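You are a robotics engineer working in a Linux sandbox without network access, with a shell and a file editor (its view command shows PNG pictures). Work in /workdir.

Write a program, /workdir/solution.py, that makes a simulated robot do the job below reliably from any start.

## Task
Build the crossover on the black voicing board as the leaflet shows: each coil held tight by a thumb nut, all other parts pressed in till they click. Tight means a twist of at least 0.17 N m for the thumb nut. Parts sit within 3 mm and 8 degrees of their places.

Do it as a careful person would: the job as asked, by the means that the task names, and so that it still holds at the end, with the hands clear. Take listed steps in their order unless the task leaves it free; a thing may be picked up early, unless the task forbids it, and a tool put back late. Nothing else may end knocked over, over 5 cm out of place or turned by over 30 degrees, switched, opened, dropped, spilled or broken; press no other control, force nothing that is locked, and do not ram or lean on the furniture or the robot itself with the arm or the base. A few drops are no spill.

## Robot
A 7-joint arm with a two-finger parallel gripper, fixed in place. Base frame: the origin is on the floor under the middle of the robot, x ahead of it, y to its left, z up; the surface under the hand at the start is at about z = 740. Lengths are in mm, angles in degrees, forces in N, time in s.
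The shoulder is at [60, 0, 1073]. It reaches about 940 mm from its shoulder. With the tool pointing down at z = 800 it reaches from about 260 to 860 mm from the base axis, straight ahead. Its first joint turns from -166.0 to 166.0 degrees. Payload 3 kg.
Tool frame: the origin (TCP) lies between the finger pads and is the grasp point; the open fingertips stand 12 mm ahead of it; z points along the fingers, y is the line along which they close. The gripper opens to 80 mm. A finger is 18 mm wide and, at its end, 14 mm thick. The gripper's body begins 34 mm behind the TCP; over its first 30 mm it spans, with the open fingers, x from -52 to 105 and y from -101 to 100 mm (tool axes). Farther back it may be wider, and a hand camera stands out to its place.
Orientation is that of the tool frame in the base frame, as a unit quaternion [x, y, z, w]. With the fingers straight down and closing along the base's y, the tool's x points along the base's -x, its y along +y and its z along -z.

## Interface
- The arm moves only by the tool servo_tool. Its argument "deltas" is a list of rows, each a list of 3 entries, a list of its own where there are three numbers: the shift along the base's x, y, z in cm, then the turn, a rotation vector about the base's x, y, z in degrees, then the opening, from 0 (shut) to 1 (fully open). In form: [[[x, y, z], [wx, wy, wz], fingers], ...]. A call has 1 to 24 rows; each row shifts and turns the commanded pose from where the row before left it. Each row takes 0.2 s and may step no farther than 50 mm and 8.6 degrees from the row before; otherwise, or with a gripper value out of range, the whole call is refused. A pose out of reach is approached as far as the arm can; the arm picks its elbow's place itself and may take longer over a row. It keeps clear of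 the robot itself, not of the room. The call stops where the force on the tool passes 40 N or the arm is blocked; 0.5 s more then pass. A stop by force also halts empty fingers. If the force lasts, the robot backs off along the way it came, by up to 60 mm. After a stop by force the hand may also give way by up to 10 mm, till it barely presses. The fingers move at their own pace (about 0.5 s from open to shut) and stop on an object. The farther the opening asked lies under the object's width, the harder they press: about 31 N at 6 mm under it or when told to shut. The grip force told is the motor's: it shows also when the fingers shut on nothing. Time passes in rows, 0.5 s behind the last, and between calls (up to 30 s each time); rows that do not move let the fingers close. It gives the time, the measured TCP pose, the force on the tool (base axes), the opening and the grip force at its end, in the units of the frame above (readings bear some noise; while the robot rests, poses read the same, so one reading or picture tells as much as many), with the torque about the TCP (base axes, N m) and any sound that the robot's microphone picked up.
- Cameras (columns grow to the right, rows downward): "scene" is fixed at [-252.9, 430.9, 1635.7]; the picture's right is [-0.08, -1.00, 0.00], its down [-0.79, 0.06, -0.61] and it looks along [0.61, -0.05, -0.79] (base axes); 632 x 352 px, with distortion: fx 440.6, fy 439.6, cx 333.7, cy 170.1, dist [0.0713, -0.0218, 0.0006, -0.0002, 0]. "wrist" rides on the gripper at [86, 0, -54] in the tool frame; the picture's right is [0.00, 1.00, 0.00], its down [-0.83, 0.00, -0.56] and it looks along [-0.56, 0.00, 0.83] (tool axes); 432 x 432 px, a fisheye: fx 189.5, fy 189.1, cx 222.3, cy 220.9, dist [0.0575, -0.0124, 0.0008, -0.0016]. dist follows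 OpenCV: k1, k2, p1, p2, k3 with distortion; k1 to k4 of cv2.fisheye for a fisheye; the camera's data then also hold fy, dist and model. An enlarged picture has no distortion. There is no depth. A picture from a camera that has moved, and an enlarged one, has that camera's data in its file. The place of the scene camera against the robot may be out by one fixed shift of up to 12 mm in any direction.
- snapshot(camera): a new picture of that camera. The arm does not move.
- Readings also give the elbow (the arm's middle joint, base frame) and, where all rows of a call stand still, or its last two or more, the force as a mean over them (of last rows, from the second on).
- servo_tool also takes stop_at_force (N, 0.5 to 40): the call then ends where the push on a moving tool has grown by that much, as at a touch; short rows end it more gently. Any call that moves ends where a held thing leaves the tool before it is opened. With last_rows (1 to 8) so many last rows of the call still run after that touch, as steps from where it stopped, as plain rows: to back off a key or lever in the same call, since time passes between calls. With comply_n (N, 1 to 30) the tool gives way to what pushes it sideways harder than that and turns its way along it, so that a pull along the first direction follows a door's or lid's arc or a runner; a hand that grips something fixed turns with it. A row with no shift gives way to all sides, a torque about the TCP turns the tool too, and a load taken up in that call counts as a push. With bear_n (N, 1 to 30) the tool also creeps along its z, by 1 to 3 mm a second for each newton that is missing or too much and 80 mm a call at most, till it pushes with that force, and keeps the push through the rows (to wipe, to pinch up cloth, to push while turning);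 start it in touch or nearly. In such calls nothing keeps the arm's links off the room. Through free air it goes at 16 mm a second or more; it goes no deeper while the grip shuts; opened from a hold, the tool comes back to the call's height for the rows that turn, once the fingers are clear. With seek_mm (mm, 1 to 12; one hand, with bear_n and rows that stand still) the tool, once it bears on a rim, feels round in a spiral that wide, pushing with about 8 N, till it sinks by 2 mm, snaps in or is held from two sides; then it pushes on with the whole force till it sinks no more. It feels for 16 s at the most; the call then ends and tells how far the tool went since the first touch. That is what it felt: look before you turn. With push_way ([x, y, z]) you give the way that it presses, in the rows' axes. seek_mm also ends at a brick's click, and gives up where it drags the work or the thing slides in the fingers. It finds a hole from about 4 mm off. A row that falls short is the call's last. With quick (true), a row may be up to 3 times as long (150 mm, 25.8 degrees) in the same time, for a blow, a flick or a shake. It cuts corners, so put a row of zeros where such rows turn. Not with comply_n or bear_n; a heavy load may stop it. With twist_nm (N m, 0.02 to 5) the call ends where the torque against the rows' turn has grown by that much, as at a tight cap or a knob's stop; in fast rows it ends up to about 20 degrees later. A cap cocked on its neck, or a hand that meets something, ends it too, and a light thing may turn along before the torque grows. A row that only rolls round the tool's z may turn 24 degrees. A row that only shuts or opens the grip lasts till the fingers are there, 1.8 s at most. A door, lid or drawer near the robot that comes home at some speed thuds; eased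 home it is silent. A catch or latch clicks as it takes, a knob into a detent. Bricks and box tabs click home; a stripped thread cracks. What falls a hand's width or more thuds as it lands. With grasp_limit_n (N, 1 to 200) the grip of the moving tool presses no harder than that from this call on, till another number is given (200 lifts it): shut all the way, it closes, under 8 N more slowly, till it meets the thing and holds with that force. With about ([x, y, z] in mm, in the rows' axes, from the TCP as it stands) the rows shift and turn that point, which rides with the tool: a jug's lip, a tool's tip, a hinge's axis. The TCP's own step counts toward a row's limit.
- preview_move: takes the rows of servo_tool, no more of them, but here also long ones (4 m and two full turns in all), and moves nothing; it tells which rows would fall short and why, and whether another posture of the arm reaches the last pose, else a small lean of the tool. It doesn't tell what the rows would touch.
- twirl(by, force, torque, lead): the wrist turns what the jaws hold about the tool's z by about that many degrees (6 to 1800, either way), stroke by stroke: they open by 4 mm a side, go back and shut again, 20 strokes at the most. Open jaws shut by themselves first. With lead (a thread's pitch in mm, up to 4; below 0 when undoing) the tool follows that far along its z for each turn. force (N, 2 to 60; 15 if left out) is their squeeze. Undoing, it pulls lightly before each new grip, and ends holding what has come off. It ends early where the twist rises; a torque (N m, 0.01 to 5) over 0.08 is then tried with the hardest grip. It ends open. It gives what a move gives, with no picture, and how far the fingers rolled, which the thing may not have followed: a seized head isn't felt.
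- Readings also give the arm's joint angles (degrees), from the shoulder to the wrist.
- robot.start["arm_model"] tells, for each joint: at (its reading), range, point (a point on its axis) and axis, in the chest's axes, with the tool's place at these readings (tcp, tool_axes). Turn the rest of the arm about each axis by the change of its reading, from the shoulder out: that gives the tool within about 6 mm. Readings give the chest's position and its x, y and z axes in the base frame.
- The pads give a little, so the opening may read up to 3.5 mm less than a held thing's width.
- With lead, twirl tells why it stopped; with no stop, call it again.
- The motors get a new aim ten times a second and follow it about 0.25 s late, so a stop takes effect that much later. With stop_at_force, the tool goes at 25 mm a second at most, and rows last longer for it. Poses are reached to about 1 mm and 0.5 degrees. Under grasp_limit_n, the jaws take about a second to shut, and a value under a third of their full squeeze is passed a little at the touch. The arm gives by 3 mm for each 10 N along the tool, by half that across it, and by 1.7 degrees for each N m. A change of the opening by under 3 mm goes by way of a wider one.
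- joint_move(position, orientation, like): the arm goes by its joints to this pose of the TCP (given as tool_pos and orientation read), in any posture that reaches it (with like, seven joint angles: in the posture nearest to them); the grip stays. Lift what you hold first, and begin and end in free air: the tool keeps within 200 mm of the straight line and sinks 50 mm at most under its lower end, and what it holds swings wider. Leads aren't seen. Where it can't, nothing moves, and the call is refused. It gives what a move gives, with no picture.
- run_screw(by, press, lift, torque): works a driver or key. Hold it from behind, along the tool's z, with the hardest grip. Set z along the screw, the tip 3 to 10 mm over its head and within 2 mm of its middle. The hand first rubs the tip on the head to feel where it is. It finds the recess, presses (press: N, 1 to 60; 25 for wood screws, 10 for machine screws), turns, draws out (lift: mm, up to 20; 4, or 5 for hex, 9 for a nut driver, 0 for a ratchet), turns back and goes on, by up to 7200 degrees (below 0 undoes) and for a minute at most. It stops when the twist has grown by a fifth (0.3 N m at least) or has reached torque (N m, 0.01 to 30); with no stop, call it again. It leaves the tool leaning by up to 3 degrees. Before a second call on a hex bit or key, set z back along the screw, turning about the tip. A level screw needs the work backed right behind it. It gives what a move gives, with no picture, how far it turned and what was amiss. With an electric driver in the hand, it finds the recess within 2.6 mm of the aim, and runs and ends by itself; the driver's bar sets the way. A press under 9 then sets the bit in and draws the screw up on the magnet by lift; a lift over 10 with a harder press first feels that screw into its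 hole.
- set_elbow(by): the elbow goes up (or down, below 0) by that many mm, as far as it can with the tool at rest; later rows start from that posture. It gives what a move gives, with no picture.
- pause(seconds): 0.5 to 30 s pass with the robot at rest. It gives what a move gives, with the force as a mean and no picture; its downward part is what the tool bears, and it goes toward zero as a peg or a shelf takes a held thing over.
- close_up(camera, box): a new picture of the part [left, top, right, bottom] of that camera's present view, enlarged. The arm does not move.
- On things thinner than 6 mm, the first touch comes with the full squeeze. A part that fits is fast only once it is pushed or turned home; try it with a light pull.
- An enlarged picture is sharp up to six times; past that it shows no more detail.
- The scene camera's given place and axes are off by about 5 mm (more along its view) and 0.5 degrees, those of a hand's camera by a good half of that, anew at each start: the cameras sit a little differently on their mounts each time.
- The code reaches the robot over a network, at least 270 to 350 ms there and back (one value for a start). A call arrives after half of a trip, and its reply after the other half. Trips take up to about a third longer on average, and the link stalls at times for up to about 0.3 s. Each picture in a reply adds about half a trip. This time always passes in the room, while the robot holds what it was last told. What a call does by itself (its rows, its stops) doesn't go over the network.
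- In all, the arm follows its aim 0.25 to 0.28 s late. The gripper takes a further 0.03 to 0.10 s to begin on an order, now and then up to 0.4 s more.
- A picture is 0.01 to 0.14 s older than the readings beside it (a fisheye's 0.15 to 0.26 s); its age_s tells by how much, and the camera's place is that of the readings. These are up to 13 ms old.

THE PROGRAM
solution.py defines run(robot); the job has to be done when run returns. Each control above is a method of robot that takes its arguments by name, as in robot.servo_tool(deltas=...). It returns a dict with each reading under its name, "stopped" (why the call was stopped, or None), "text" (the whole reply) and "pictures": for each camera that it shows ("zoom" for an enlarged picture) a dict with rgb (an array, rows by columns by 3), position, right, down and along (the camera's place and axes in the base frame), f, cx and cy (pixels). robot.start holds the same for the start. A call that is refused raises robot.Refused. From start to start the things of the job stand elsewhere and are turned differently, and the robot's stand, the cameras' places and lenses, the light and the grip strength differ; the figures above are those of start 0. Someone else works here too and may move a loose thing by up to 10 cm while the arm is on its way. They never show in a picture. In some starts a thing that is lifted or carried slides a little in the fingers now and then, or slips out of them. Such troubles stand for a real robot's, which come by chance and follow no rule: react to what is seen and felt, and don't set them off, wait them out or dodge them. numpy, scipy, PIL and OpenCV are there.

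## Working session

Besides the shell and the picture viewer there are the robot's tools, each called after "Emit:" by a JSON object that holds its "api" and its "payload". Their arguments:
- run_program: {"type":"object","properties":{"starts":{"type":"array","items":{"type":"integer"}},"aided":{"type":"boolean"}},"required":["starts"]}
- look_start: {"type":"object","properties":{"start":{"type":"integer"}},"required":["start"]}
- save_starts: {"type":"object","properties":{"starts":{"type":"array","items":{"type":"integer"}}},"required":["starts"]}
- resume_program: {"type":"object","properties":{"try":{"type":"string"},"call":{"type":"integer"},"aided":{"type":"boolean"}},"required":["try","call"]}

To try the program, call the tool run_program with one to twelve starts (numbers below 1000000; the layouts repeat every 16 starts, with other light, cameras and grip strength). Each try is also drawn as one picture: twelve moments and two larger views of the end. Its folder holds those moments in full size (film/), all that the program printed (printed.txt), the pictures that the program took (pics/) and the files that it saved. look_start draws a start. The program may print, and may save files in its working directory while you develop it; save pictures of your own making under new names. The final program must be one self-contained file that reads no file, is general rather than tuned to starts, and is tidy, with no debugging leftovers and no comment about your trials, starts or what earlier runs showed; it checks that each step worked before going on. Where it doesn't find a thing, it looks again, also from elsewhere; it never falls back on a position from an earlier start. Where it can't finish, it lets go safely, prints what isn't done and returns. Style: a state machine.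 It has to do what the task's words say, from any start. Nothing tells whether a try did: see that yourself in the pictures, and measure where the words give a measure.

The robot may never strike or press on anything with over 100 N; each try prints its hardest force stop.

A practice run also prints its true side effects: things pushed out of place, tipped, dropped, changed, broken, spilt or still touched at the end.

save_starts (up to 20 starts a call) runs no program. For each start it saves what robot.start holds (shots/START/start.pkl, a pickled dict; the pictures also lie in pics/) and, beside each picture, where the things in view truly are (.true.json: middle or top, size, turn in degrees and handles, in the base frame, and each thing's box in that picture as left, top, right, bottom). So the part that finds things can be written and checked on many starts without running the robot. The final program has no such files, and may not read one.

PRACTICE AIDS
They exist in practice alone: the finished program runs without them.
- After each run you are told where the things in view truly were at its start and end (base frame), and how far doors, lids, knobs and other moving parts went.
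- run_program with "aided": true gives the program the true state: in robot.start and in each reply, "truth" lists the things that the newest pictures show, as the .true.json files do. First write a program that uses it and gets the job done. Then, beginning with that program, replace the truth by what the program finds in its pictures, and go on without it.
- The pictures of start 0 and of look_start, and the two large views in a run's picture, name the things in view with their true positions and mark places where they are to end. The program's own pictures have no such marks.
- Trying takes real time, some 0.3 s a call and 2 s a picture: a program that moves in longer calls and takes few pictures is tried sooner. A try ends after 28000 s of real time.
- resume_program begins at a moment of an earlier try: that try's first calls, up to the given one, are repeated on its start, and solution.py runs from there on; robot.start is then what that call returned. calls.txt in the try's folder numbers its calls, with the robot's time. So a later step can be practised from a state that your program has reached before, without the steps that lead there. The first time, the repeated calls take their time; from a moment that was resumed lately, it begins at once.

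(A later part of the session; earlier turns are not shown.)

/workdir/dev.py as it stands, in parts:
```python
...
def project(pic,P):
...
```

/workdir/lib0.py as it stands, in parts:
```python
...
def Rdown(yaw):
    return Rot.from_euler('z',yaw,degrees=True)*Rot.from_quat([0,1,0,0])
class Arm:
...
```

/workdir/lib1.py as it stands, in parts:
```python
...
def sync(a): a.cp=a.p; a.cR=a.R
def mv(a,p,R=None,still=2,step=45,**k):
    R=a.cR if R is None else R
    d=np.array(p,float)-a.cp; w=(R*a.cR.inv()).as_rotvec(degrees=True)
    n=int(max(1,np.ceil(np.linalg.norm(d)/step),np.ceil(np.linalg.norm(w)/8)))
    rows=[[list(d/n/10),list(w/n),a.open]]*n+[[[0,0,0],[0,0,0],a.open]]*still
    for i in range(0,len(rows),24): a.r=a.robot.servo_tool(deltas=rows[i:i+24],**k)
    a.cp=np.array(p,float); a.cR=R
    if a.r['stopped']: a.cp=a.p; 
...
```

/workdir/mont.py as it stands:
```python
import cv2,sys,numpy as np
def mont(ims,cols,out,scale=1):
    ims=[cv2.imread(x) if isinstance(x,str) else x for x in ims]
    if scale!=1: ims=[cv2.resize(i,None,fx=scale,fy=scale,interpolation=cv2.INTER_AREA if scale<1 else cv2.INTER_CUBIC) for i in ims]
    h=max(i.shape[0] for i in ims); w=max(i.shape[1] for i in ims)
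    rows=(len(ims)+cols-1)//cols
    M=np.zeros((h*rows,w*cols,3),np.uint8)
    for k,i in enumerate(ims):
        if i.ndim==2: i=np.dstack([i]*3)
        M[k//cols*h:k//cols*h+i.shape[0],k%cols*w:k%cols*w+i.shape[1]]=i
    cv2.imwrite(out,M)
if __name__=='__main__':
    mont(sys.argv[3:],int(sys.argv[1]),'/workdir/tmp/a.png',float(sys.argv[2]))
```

View /workdir/tmp/a.png

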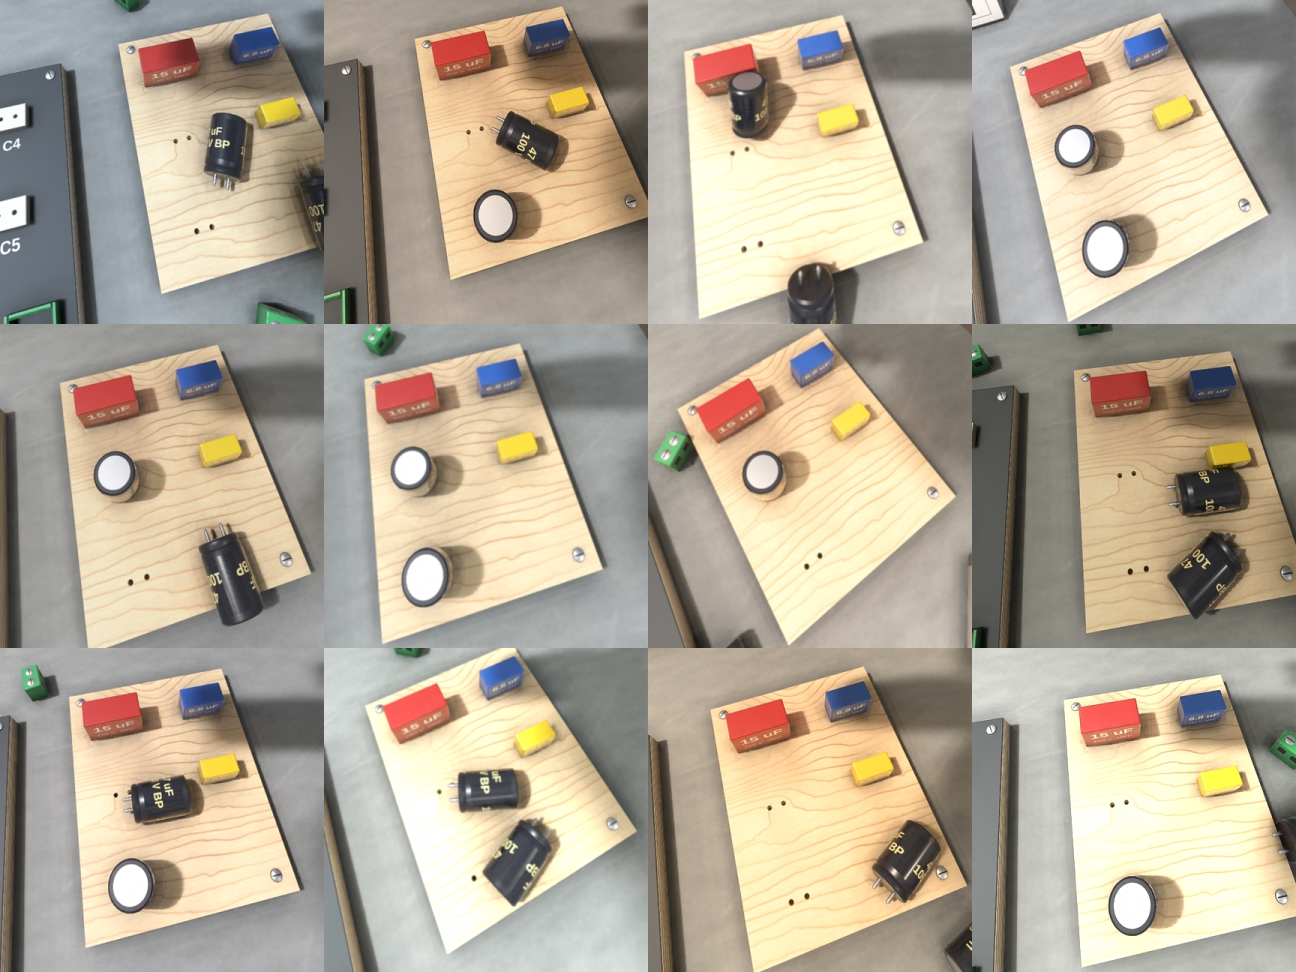

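```bash
cd /workdir
python3 -c "
from dev import *
for f in sorted(glob.glob('runs/012*/data.pkl')):
    D=pickle.load(open(f,'rb')); e=[]
    for d in D['data']:
        R=Rot.from_quat(d['r']['orientation']); e.append(R.inv().apply(d['pic']['position']-d['r']['tool_pos']))
    e=np.array(e); A=np.array([Rot.from_quat(d['r']['orientation']).inv().apply(d['pic']['along']) for d in D['data']])
    print(f[9:16],np.median(e,0).round(2),np.abs(e-np.median(e,0)).max(0).round(1),np.median(A,0).round(4))
"
```

```text
start20 [ 86.16  -0.13 -53.67] [0.5 0.7 0.5] [-5.626e-01  8.000e-04  8.268e-01]
start21 [ 8.609e+01 -4.000e-02 -5.374e+01] [0.4 0.5 0.3] [-5.621e-01  7.000e-04  8.271e-01]
start22 [ 8.598e+01  3.000e-02 -5.373e+01] [0.5 0.7 0.4] [-5.618e-01  6.000e-04  8.273e-01]
start23 [ 86.05   0.14 -53.73] [0.5 0.7 0.5] [-5.631e-01 -6.000e-04  8.263e-01]
start24 [ 8.651e+01 -6.000e-02 -5.373e+01] [0.4 0.6 0.5] [-5.623e-01 -5.000e-04  8.269e-01]
start25 [ 86.33  -0.09 -53.88] [0.5 0.4 0.4] [-0.562   0.0014  0.8272]
start26 [ 86.09  -0.   -53.86] [0.7 0.6 0.5] [-5.624e-01  6.000e-04  8.269e-01]
start27 [ 8.631e+01 -5.000e-02 -5.379e+01] [0.5 0.6 0.6] [-5.615e-01  6.000e-04  8.275e-01]
start28 [ 8.623e+01 -5.000e-02 -5.382e+01] [0.7 0.4 0.4] [-5.628e-01 -1.000e-04  8.266e-01]
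start29 [ 86.34   0.09 -53.74] [0.5 0.6 0.4] [-5.629e-01 -2.000e-04  8.265e-01]
start30 [ 8.600e+01 -3.000e-02 -5.371e+01] [0.4 0.7 0.4] [-5.620e-01  3.000e-04  8.272e-01]
start31 [ 86.31  -0.28 -53.67] [0.7 0.6 0.6] [-0.5629  0.0012  0.8265]
```

```bash
cd /workdir; cat lib0.py lib1.py > solution.py; sed -n '/^def project/,/^def loadpic/p' dev.py | sed '$d' >> solution.py; cat >> solution.py <<'E'
def run(robot):
    sys.stdout=open('log.txt','w',buffering=1)
    a=Arm(robot); sync(a); data=[]
    sc=robot.start['pictures']['scene']
    def side(off):
        c=project(sc,a.p+off); data.append((a.p,a.R,robot.close_up(camera='scene',box=[float(c[0]-90),float(c[1]-50),float(c[0]+90),float(c[1]+50)])['pictures']['zoom']))
    P=np.array([-60,600,1000.])
    mv(a,[200,450,1050],Rdown(90)); 
    al=sc['along']; Q=sc['position']+al*720
    for yaw,t in ((0,0),(90,0),(180,0),(90,40),(0,-40)):
        mv(a,Q-[0,0,90],Rdown(yaw)*Rot.from_euler('y',t,degrees=True)); side(a.R.apply([20,0,-50]))
    pickle.dump(data,open('hand.pkl','wb'))
    mv(a,[150,450,950],Rdown(90))
    P=np.array([-10,500,880.]); a.open=0.3
    for yaw,ts in ((0,(0,20,30,40,50)),(180,(-40,-50,-60,-70,-80))):
        mv(a,P+[0,0,60],Rdown(90)); mv(a,P+[0,0,60],Rdown(yaw))
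        for t in ts:
            R=Rdown(yaw)*Rot.from_euler('y',-t,degrees=True)
            mv(a,P,R); mv(a,P-[0,0,50]); mv(a,P-[0,0,140],step=4,still=0,stop_at_force=3)
            print(yaw,t,a.p-[0,0,740],'cam side up' if R.apply([1,0,0])[2]>0 else 'down',a.r['ft_torque'],a.r['contact_force'],a.r['joint angles'],(a.r['stopped'] or '')[:40]); mv(a,P)
E
```

```text
(no output)
```

Emit:
{"api": "run_program", "payload": {"starts": [2], "aided": true}}

```text
start 2: the program ran to its end; ended at 137 s after 56 calls; force stops 1, the hardest at 40 N; side effects: none; picture: runs/013_start2/film.png
truly, at the start (base frame, mm): cream coil middle [285.0, 690.0, 753.0], turned -6.0 degrees; orange coil middle [406.0, 625.0, 751.0], turned 111.0 degrees; grey coil middle [152.0, 550.0, 749.0], turned 130.0 degrees; white resistor middle [239.0, 243.0, 746.0], turned -85.0 degrees; green resistor middle [319.0, 554.0, 746.0], turned 83.0 degrees; white resistor middle [192.0, 301.0, 746.0], turned -10.0 degrees; terminal block middle [526.0, 32.0, 752.0], turned 46.0 degrees; terminal block middle [407.0, 134.0, 752.0], turned 100.0 degrees; terminal block middle [474.0, 7.0, 752.0], turned 130.0 degrees; thumb nut middle [226.0, 567.0, 747.0], turned 127.0 degrees; thumb nut middle [181.0, 425.0, 747.0], turned -80.0 degrees; thumb nut middle [114.0, 639.0, 747.0], turned -131.0 degrees; red capacitor middle [621.0, 228.0, 767.0], turned -45.0 degrees; blue capacitor middle [670.0, 178.0, 764.0], turned -45.0 degrees; yellow capacitor middle [631.0, 142.0, 762.0], turned -45.0 degrees; round capacitor middle [581.0, 226.0, 767.0], turned 9.0 degrees
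truly, at the end (base frame, mm): cream coil middle [285.0, 690.0, 753.0], turned -6.0 degrees; orange coil middle [406.0, 625.0, 751.0], turned 111.0 degrees; grey coil middle [152.0, 550.0, 749.0], turned 130.0 degrees; white resistor middle [239.0, 243.0, 746.0], turned -85.0 degrees; green resistor middle [319.0, 554.0, 746.0], turned 83.0 degrees; white resistor middle [192.0, 301.0, 746.0], turned -10.0 degrees; terminal block middle [526.0, 32.0, 752.0], turned 46.0 degrees; terminal block middle [407.0, 134.0, 752.0], turned 100.0 degrees; terminal block middle [474.0, 7.0, 752.0], turned 130.0 degrees; thumb nut middle [226.0, 567.0, 747.0], turned 127.0 degrees; thumb nut middle [181.0, 425.0, 747.0], turned -80.0 degrees; thumb nut middle [114.0, 639.0, 747.0], turned -131.0 degrees; red capacitor middle [621.0, 228.0, 767.0], turned -45.0 degrees; blue capacitor middle [670.0, 178.0, 764.0], turned -45.0 degrees; yellow capacitor middle [631.0, 142.0, 762.0], turned -45.0 degrees; round capacitor middle [581.0, 226.0, 767.0], turned 9.0 degrees
```

```bash
cd /workdir; d=$(ls -d runs/* | tail -1); cat $d/log.txt; python3 -c "
from dev import *
ims=[]
for p,R,pic in pickle.load(open('$d/hand.pkl','rb')):
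    im=pic['rgb'][:,:,::-1].copy()
    for q in ([0,0,0],[86,0,-54],[105,0,-34],[-52,0,-34],[0,100,-34],[0,-100,-34]):
        cv2.circle(im,tuple(project(pic,p+R.apply(q)).astype(int)),2,(0,0,255),-1)
    ims.append(im)
mont(ims,2,'tmp/a.png')"
```

```text
0 0 [-10.1 498.8  12.4] down [-0.01, -0.03, -0.02] [-0.2, -0.2, 0.4] [93.2, 30.2, 3.8, 133.7, -6.7, 16.4, 102.6] stopped in row 22: the force on the tool
0 20 [ -9.7 500.   14.6] down [-0.03, 0.05, 0.01] [0.4, -0.6, 1.0] [135.8, 36.4, -31.3, 130.6, -1.8, 23.9, 110.2] stopped in row 21: the force on the tool
0 30 [-10.2 500.6  58.4] down [0.0, -0.02, -0.01] [0.1, -0.6, -0.3] [146.4, 34.2, -40.4, 129.6, -10.9, 34.1, 118.8] 
0 40 [-10.7 501.6 196.9] down [-0.01, 0.01, 0.0] [0.3, 1.6, -0.7] [163.8, 17.6, -58.5, 129.2, -20.0, 52.4, 118.9] 
0 50 [-10.1 506.9 218.7] down [0.0, 0.02, 0.03] [-0.4, -0.5, -1.0] [164.3, 17.2, -58.7, 126.1, -22.0, 57.9, 118.3] 
180 -40 [ -9.9 510.  124.1] cam side up [0.01, 0.0, -0.06] [-0.6, 0.0, -0.9] [138.0, 29.6, -26.3, 120.5, -43.0, 64.1, -39.4] 
180 -50 [-10.4 509.9 125.2] cam side up [-0.01, -0.06, -0.01] [0.2, 0.0, -0.3] [126.4, 32.0, -11.3, 116.1, -52.3, 77.3, -33.1] 
180 -60 [-10.2 510.1 124.6] cam side up [-0.02, -0.05, -0.01] [-0.3, 0.5, 0.7] [128.0, 37.1, -10.7, 112.3, -55.4, 86.0, -31.4] 
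180 -70 [-10.5 509.8 124.4] cam side up [0.0, 0.0, 0.0] [0.1, 0.1, 0.1] [129.3, 42.8, -10.3, 108.1, -58.0, 94.9, -30.3] 
180 -80 [-10.2 509.6 124.8] cam side up [0.05, 0.02, -0.01] [0.1, 0.7, 0.7] [131.6, 48.6, -11.7, 104.3, -59.9, 102.3, -30.1] 
```

View /workdir/tmp/a.png

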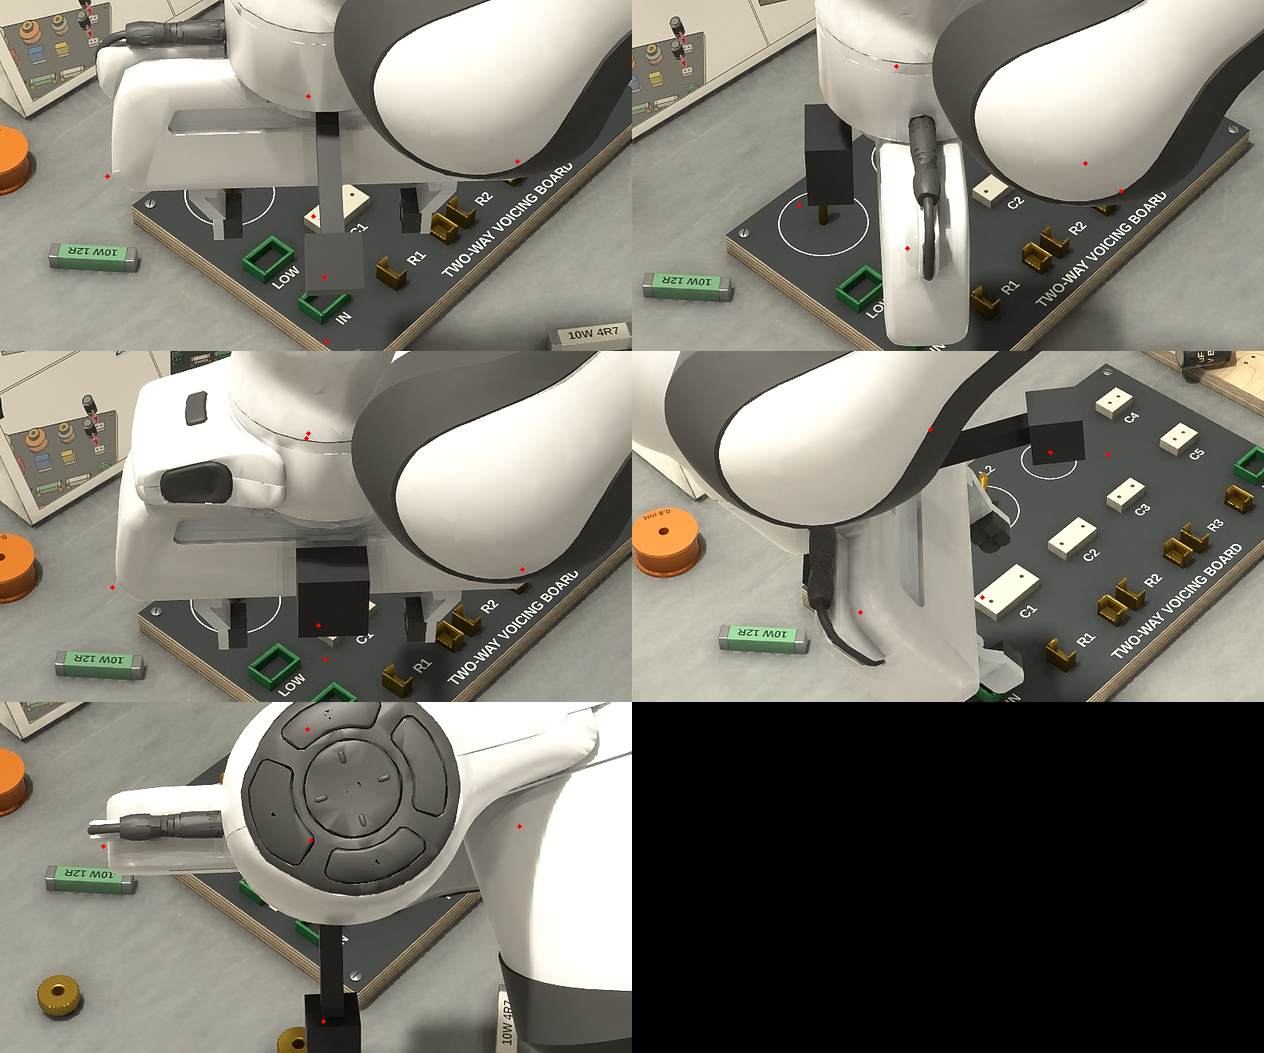

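```bash
cd /workdir; cat lib0.py lib1.py > solution.py; sed -n '/^def project/,/^def loadpic/p' dev.py | sed '$d' >> solution.py; cat >> solution.py <<'E'
def run(robot):
    sys.stdout=open('log.txt','w',buffering=1)
    a=Arm(robot); sync(a); data=[]
    sc=robot.start['pictures']['scene']
    def side(off):
        c=project(sc,a.p+off); data.append((a.p,a.R,robot.close_up(camera='scene',box=[float(c[0]-70),float(c[1]-39),float(c[0]+70),float(c[1]+39)])['pictures']['zoom']))
    mv(a,[200,450,1000],Rdown(90))
    P=np.array([10,550,900.]); a.open=0.3
    mv(a,P,Rdown(170))
    for t in (25,30,35,45,0,-30,-40,-50,-60,-70):
        R=Rdown(170)*Rot.from_euler('y',-t,degrees=True)
        mv(a,P,R); mv(a,P-[0,0,90]); mv(a,P-[0,0,160],step=3,still=0,stop_at_force=3)
        print(t,a.p-[0,0,740],'cam side up' if R.apply([1,0,0])[2]>0 else 'down',a.r['ft_torque'],a.r['contact_force'],a.r['joint angles'],(a.r['stopped'] or '')[:40])
        if t in(35,-60): side(a.R.apply([20,0,-40]))
        mv(a,P)
    pickle.dump(data,open('hand.pkl','wb'))
E
```

```text
(no output)
```

Emit:
{"api": "run_program", "payload": {"starts": [2], "aided": true}}

```text
start 2: the program crashed; ended at 36 s after 14 calls; force stops 0; side effects: none; picture: runs/014_start2/film.png
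truly, at the start (base frame, mm): cream coil middle [285.0, 690.0, 753.0], turned -6.0 degrees; orange coil middle [406.0, 625.0, 751.0], turned 111.0 degrees; grey coil middle [152.0, 550.0, 749.0], turned 130.0 degrees; white resistor middle [239.0, 243.0, 746.0], turned -85.0 degrees; green resistor middle [319.0, 554.0, 746.0], turned 83.0 degrees; white resistor middle [192.0, 301.0, 746.0], turned -10.0 degrees; terminal block middle [526.0, 32.0, 752.0], turned 46.0 degrees; terminal block middle [407.0, 134.0, 752.0], turned 100.0 degrees; terminal block middle [474.0, 7.0, 752.0], turned 130.0 degrees; thumb nut middle [226.0, 567.0, 747.0], turned 127.0 degrees; thumb nut middle [181.0, 425.0, 747.0], turned -80.0 degrees; thumb nut middle [114.0, 639.0, 747.0], turned -131.0 degrees; red capacitor middle [621.0, 228.0, 767.0], turned -45.0 degrees; blue capacitor middle [670.0, 178.0, 764.0], turned -45.0 degrees; yellow capacitor middle [631.0, 142.0, 762.0], turned -45.0 degrees; round capacitor middle [581.0, 226.0, 767.0], turned 9.0 degrees
truly, at the end (base frame, mm): cream coil middle [285.0, 690.0, 753.0], turned -6.0 degrees; orange coil middle [406.0, 625.0, 751.0], turned 111.0 degrees; white resistor middle [239.0, 243.0, 746.0], turned -85.0 degrees; white resistor middle [192.0, 301.0, 746.0], turned -10.0 degrees; terminal block middle [526.0, 32.0, 752.0], turned 46.0 degrees; terminal block middle [407.0, 134.0, 752.0], turned 100.0 degrees; terminal block middle [474.0, 7.0, 752.0], turned 130.0 degrees; thumb nut middle [181.0, 425.0, 747.0], turned -80.0 degrees; blue capacitor middle [670.0, 178.0, 764.0], turned -45.0 degrees; yellow capacitor middle [631.0, 142.0, 762.0], turned -45.0 degrees; round capacitor middle [581.0, 226.0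, 767.0], turned 9.0 degrees; round capacitor middle [543.0, 153.0, 770.0], turned -45.0 degrees; blue plug middle [-18.0, 724.0, 746.0], turned -45.0 degrees; blue test lead middle [-123.0, 676.0, 743.0]; blue plug middle [-75.0, 781.0, 746.0], turned -45.0 degrees; tweeter test box middle [46.0, 873.0, 784.0], turned -45.0 degrees
Traceback (most recent call last):
  File "solution.py", line 128, in run
    if t in(35,-60): side(a.R.apply([20,0,-40]))
                     ~~~~^^^^^^^^^^^^^^^^^^^^^^^
  File "solution.py", line 120, in side
    c=project(sc,a.p+off); data.append((a.p,a.R,robot.close_up(camera='scene',box=[float(c[0]-70),float(c[1]-39),float(c[0]+70),float(c[1]+39)])['pictures']['zoom']))
                                                ~~~~~~~~~~~~~~^^^^^^^^^^^^^^^^^^^^^^^^^^^^^^^^^^^^^^^^^^^^^^^^^^^^^^^^^^^^^^^^^^^^^^^^^^^^^^^^^^
Refused: 363.13998183239306 is not a number from 0 to 352
```

```bash
cd /workdir; d=$(ls -d runs/* | tail -1); cat $d/log.txt; python3 -c "
from dev import *
ims=[]
for p,R,pic in pickle.load(open('$d/hand.pkl','rb')):
    im=pic['rgb'][:,:,::-1].copy()
    ims.append(im)
mont(ims,2,'tmp/a.png')"
```

```text
25 [  9.8 550.9  15. ] down [-0.01, -0.02, -0.04] [0.4, -0.2, 1.7] [53.2, 42.6, 35.8, 126.1, 5.4, 16.9, -94.2] stopped in row 21: the force on the tool
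30 [  9.5 548.1  15.2] down [-0.02, -0.01, 0.03] [0.6, -1.0, 2.0] [47.8, 45.3, 40.1, 126.5, 9.4, 16.7, -100.3] stopped in row 21: the force on the tool
35 [  9.1 551.7  25.4] down [0.03, 0.0, -0.04] [-0.6, 0.4, 0.5] [43.2, 46.8, 44.0, 126.0, 13.6, 18.9, -105.7] stopped in row 17: the force on the toolTraceback (most recent call last):
  File "<string>", line 4, in <module>
    for p,R,pic in pickle.load(open('runs/014_start2/hand.pkl','rb')):
                               ~~~~^^^^^^^^^^^^^^^^^^^^^^^^^^^^^^^^^
FileNotFoundError: [Errno 2] No such file or directory: 'runs/014_start2/hand.pkl'
```

View /workdir/tmp/a.png

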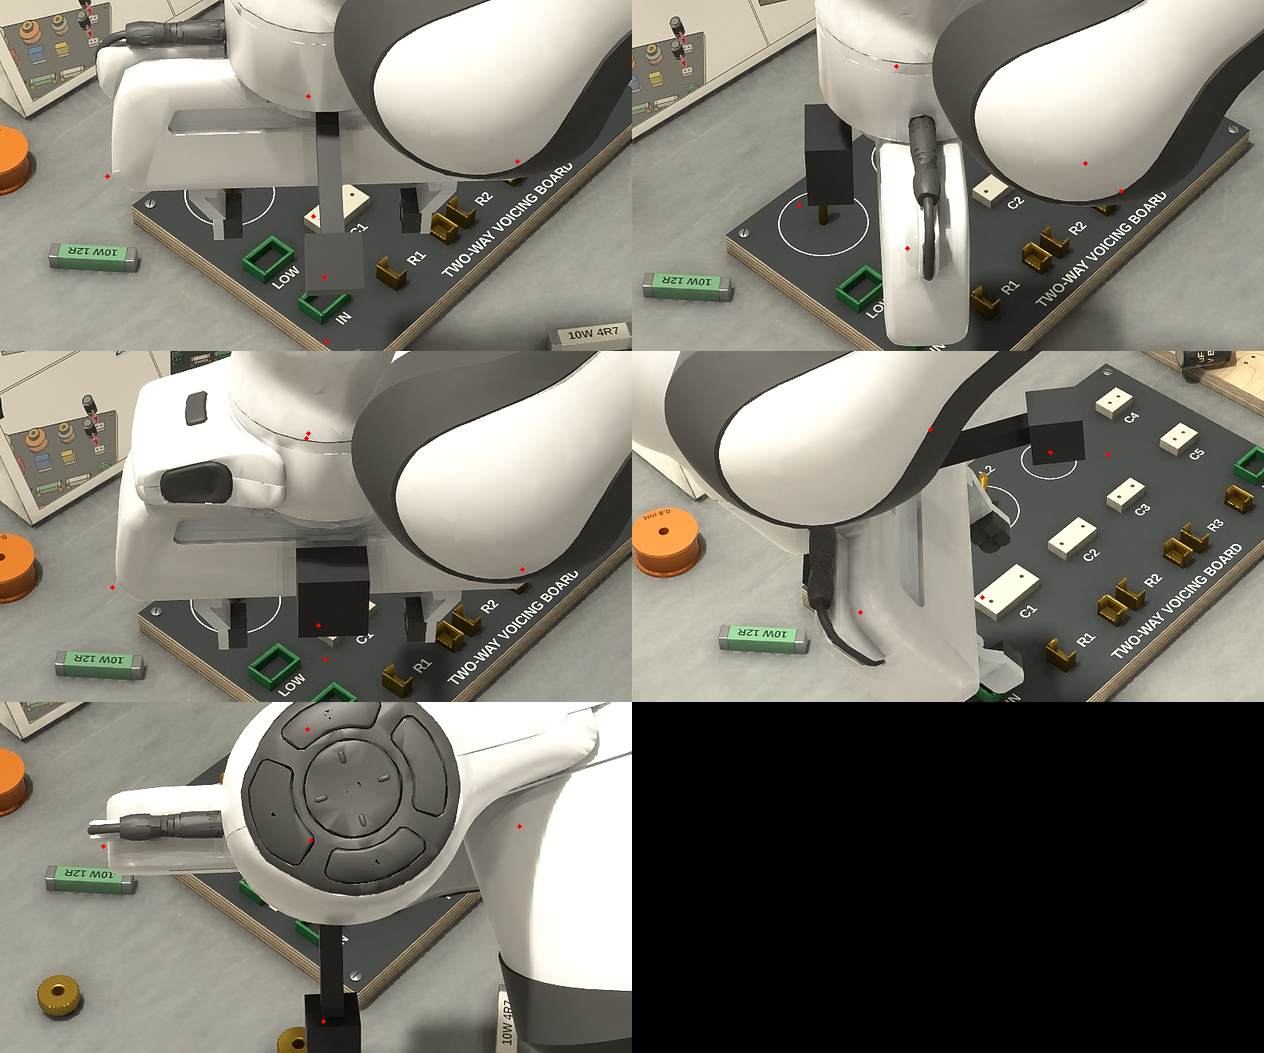

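```bash
cd /workdir && ls -la && ls runs && cat dev.py mont.py
```

```text
total 92
drwxr-xr-x  7 agent agent  4096 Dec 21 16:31 .
drwxr-xr-x 22 root  root   4096 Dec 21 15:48 ..
-rw-r--r--  1 agent agent  4550 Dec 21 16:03 ba.py
-rw-r--r--  1 agent agent  1397 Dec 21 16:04 ba2.py
-rw-r--r--  1 agent agent  1650 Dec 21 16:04 ba3.py
-rw-r--r--  1 agent agent  1685 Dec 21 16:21 coarse.py
-rw-r--r--  1 agent agent 10296 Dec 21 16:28 collect.py
-rw-r--r--  1 agent agent  1244 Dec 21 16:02 dev.py
-rw-r--r--  1 agent agent  2210 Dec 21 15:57 lib0.py
-rw-r--r--  1 agent agent  2799 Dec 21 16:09 lib1.py
-rw-r--r--  1 agent agent   674 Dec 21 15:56 mont.py
drwxr-xr-x  2 agent agent  4096 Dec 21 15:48 pics
drwxr-xr-x 29 agent agent  4096 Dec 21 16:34 runs
drwxr-xr-x 18 agent agent  4096 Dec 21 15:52 shots
-rw-r--r--  1 agent agent  6858 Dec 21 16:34 solution.py
drwxr-xr-x  3 agent agent  4096 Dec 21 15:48 start0
-rw-r--r--  1 agent agent   967 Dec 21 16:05 sweep.py
drwxr-xr-x  2 agent agent  4096 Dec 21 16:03 tmp
002_start1
003_start0
004_start0
005_start0
006_start0
007_start0
008_start0
009_start0
010_start0
011_start16
011_start17
011_start18
011_start19
012_start20
012_start21
012_start22
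012_start23
012_start24
012_start25
012_start26
012_start27
012_start28
012_start29
012_start30
012_start31
013_start2
014_start2
import numpy as np, cv2, pickle, json, glob
from scipy.spatial.transform import Rotation as Rot
from mont import mont
def project(pic,P):
    d=np.asarray(P,float)-pic['position']
    x,y,z=d@pic['right'],d@pic['down'],d@pic['along']
    m=pic.get('model')
    if m=='fisheye':
        r=np.hypot(x,y)+1e-9; th=np.arctan2(r,z); k=pic['dist']
        s=th*(1+k[0]*th**2+k[1]*th**4+k[2]*th**6+k[3]*th**8)/r
        u,v=x*s,y*s
    else:
        u,v=x/z,y/z
        if m=='radial':
            k=pic['dist']; r2=u*u+v*v; g=1+k[0]*r2+k[1]*r2**2
            u,v=u*g+2*k[2]*u*v+k[3]*(r2+2*u*u), v*g+k[2]*(r2+2*v*v)+2*k[3]*u*v
    return np.stack([pic['cx']+pic['f']*u,pic['cy']+pic.get('fy',pic['f'])*v],-1)
def rectify(pic,c,yaw,w,h,res):
    u=(np.arange(int(w/res))+.5)*res-w/2; v=h/2-(np.arange(int(h/res))+.5)*res
    U,V=np.meshgrid(u,v); a=np.radians(yaw)
    P=np.stack([c[0]+U*np.cos(a)-V*np.sin(a),c[1]+U*np.sin(a)+V*np.cos(a),np.full(U.shape,c[2])],-1)
    q=project(pic,P).astype(np.float32)
    return cv2.remap(pic['rgb'],q[...,0],q[...,1],cv2.INTER_CUBIC)
def loadpic(f):
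    j=json.load(open(f[:-4]+'.json')); p={k:(np.array(v) if isinstance(v,list) else v) for k,v in j.items()}
    p['rgb']=cv2.imread(f)[:,:,::-1].copy(); return p
import cv2,sys,numpy as np
def mont(ims,cols,out,scale=1):
    ims=[cv2.imread(x) if isinstance(x,str) else x for x in ims]
    if scale!=1: ims=[cv2.resize(i,None,fx=scale,fy=scale,interpolation=cv2.INTER_AREA if scale<1 else cv2.INTER_CUBIC) for i in ims]
    h=max(i.shape[0] for i in ims); w=max(i.shape[1] for i in ims)
    rows=(len(ims)+cols-1)//cols
    M=np.zeros((h*rows,w*cols,3),np.uint8)
    for k,i in enumerate(ims):
        if i.ndim==2: i=np.dstack([i]*3)
        M[k//cols*h:k//cols*h+i.shape[0],k%cols*w:k%cols*w+i.shape[1]]=i
    cv2.imwrite(out,M)
if __name__=='__main__':
    mont(sys.argv[3:],int(sys.argv[1]),'/workdir/tmp/a.png',float(sys.argv[2]))
```

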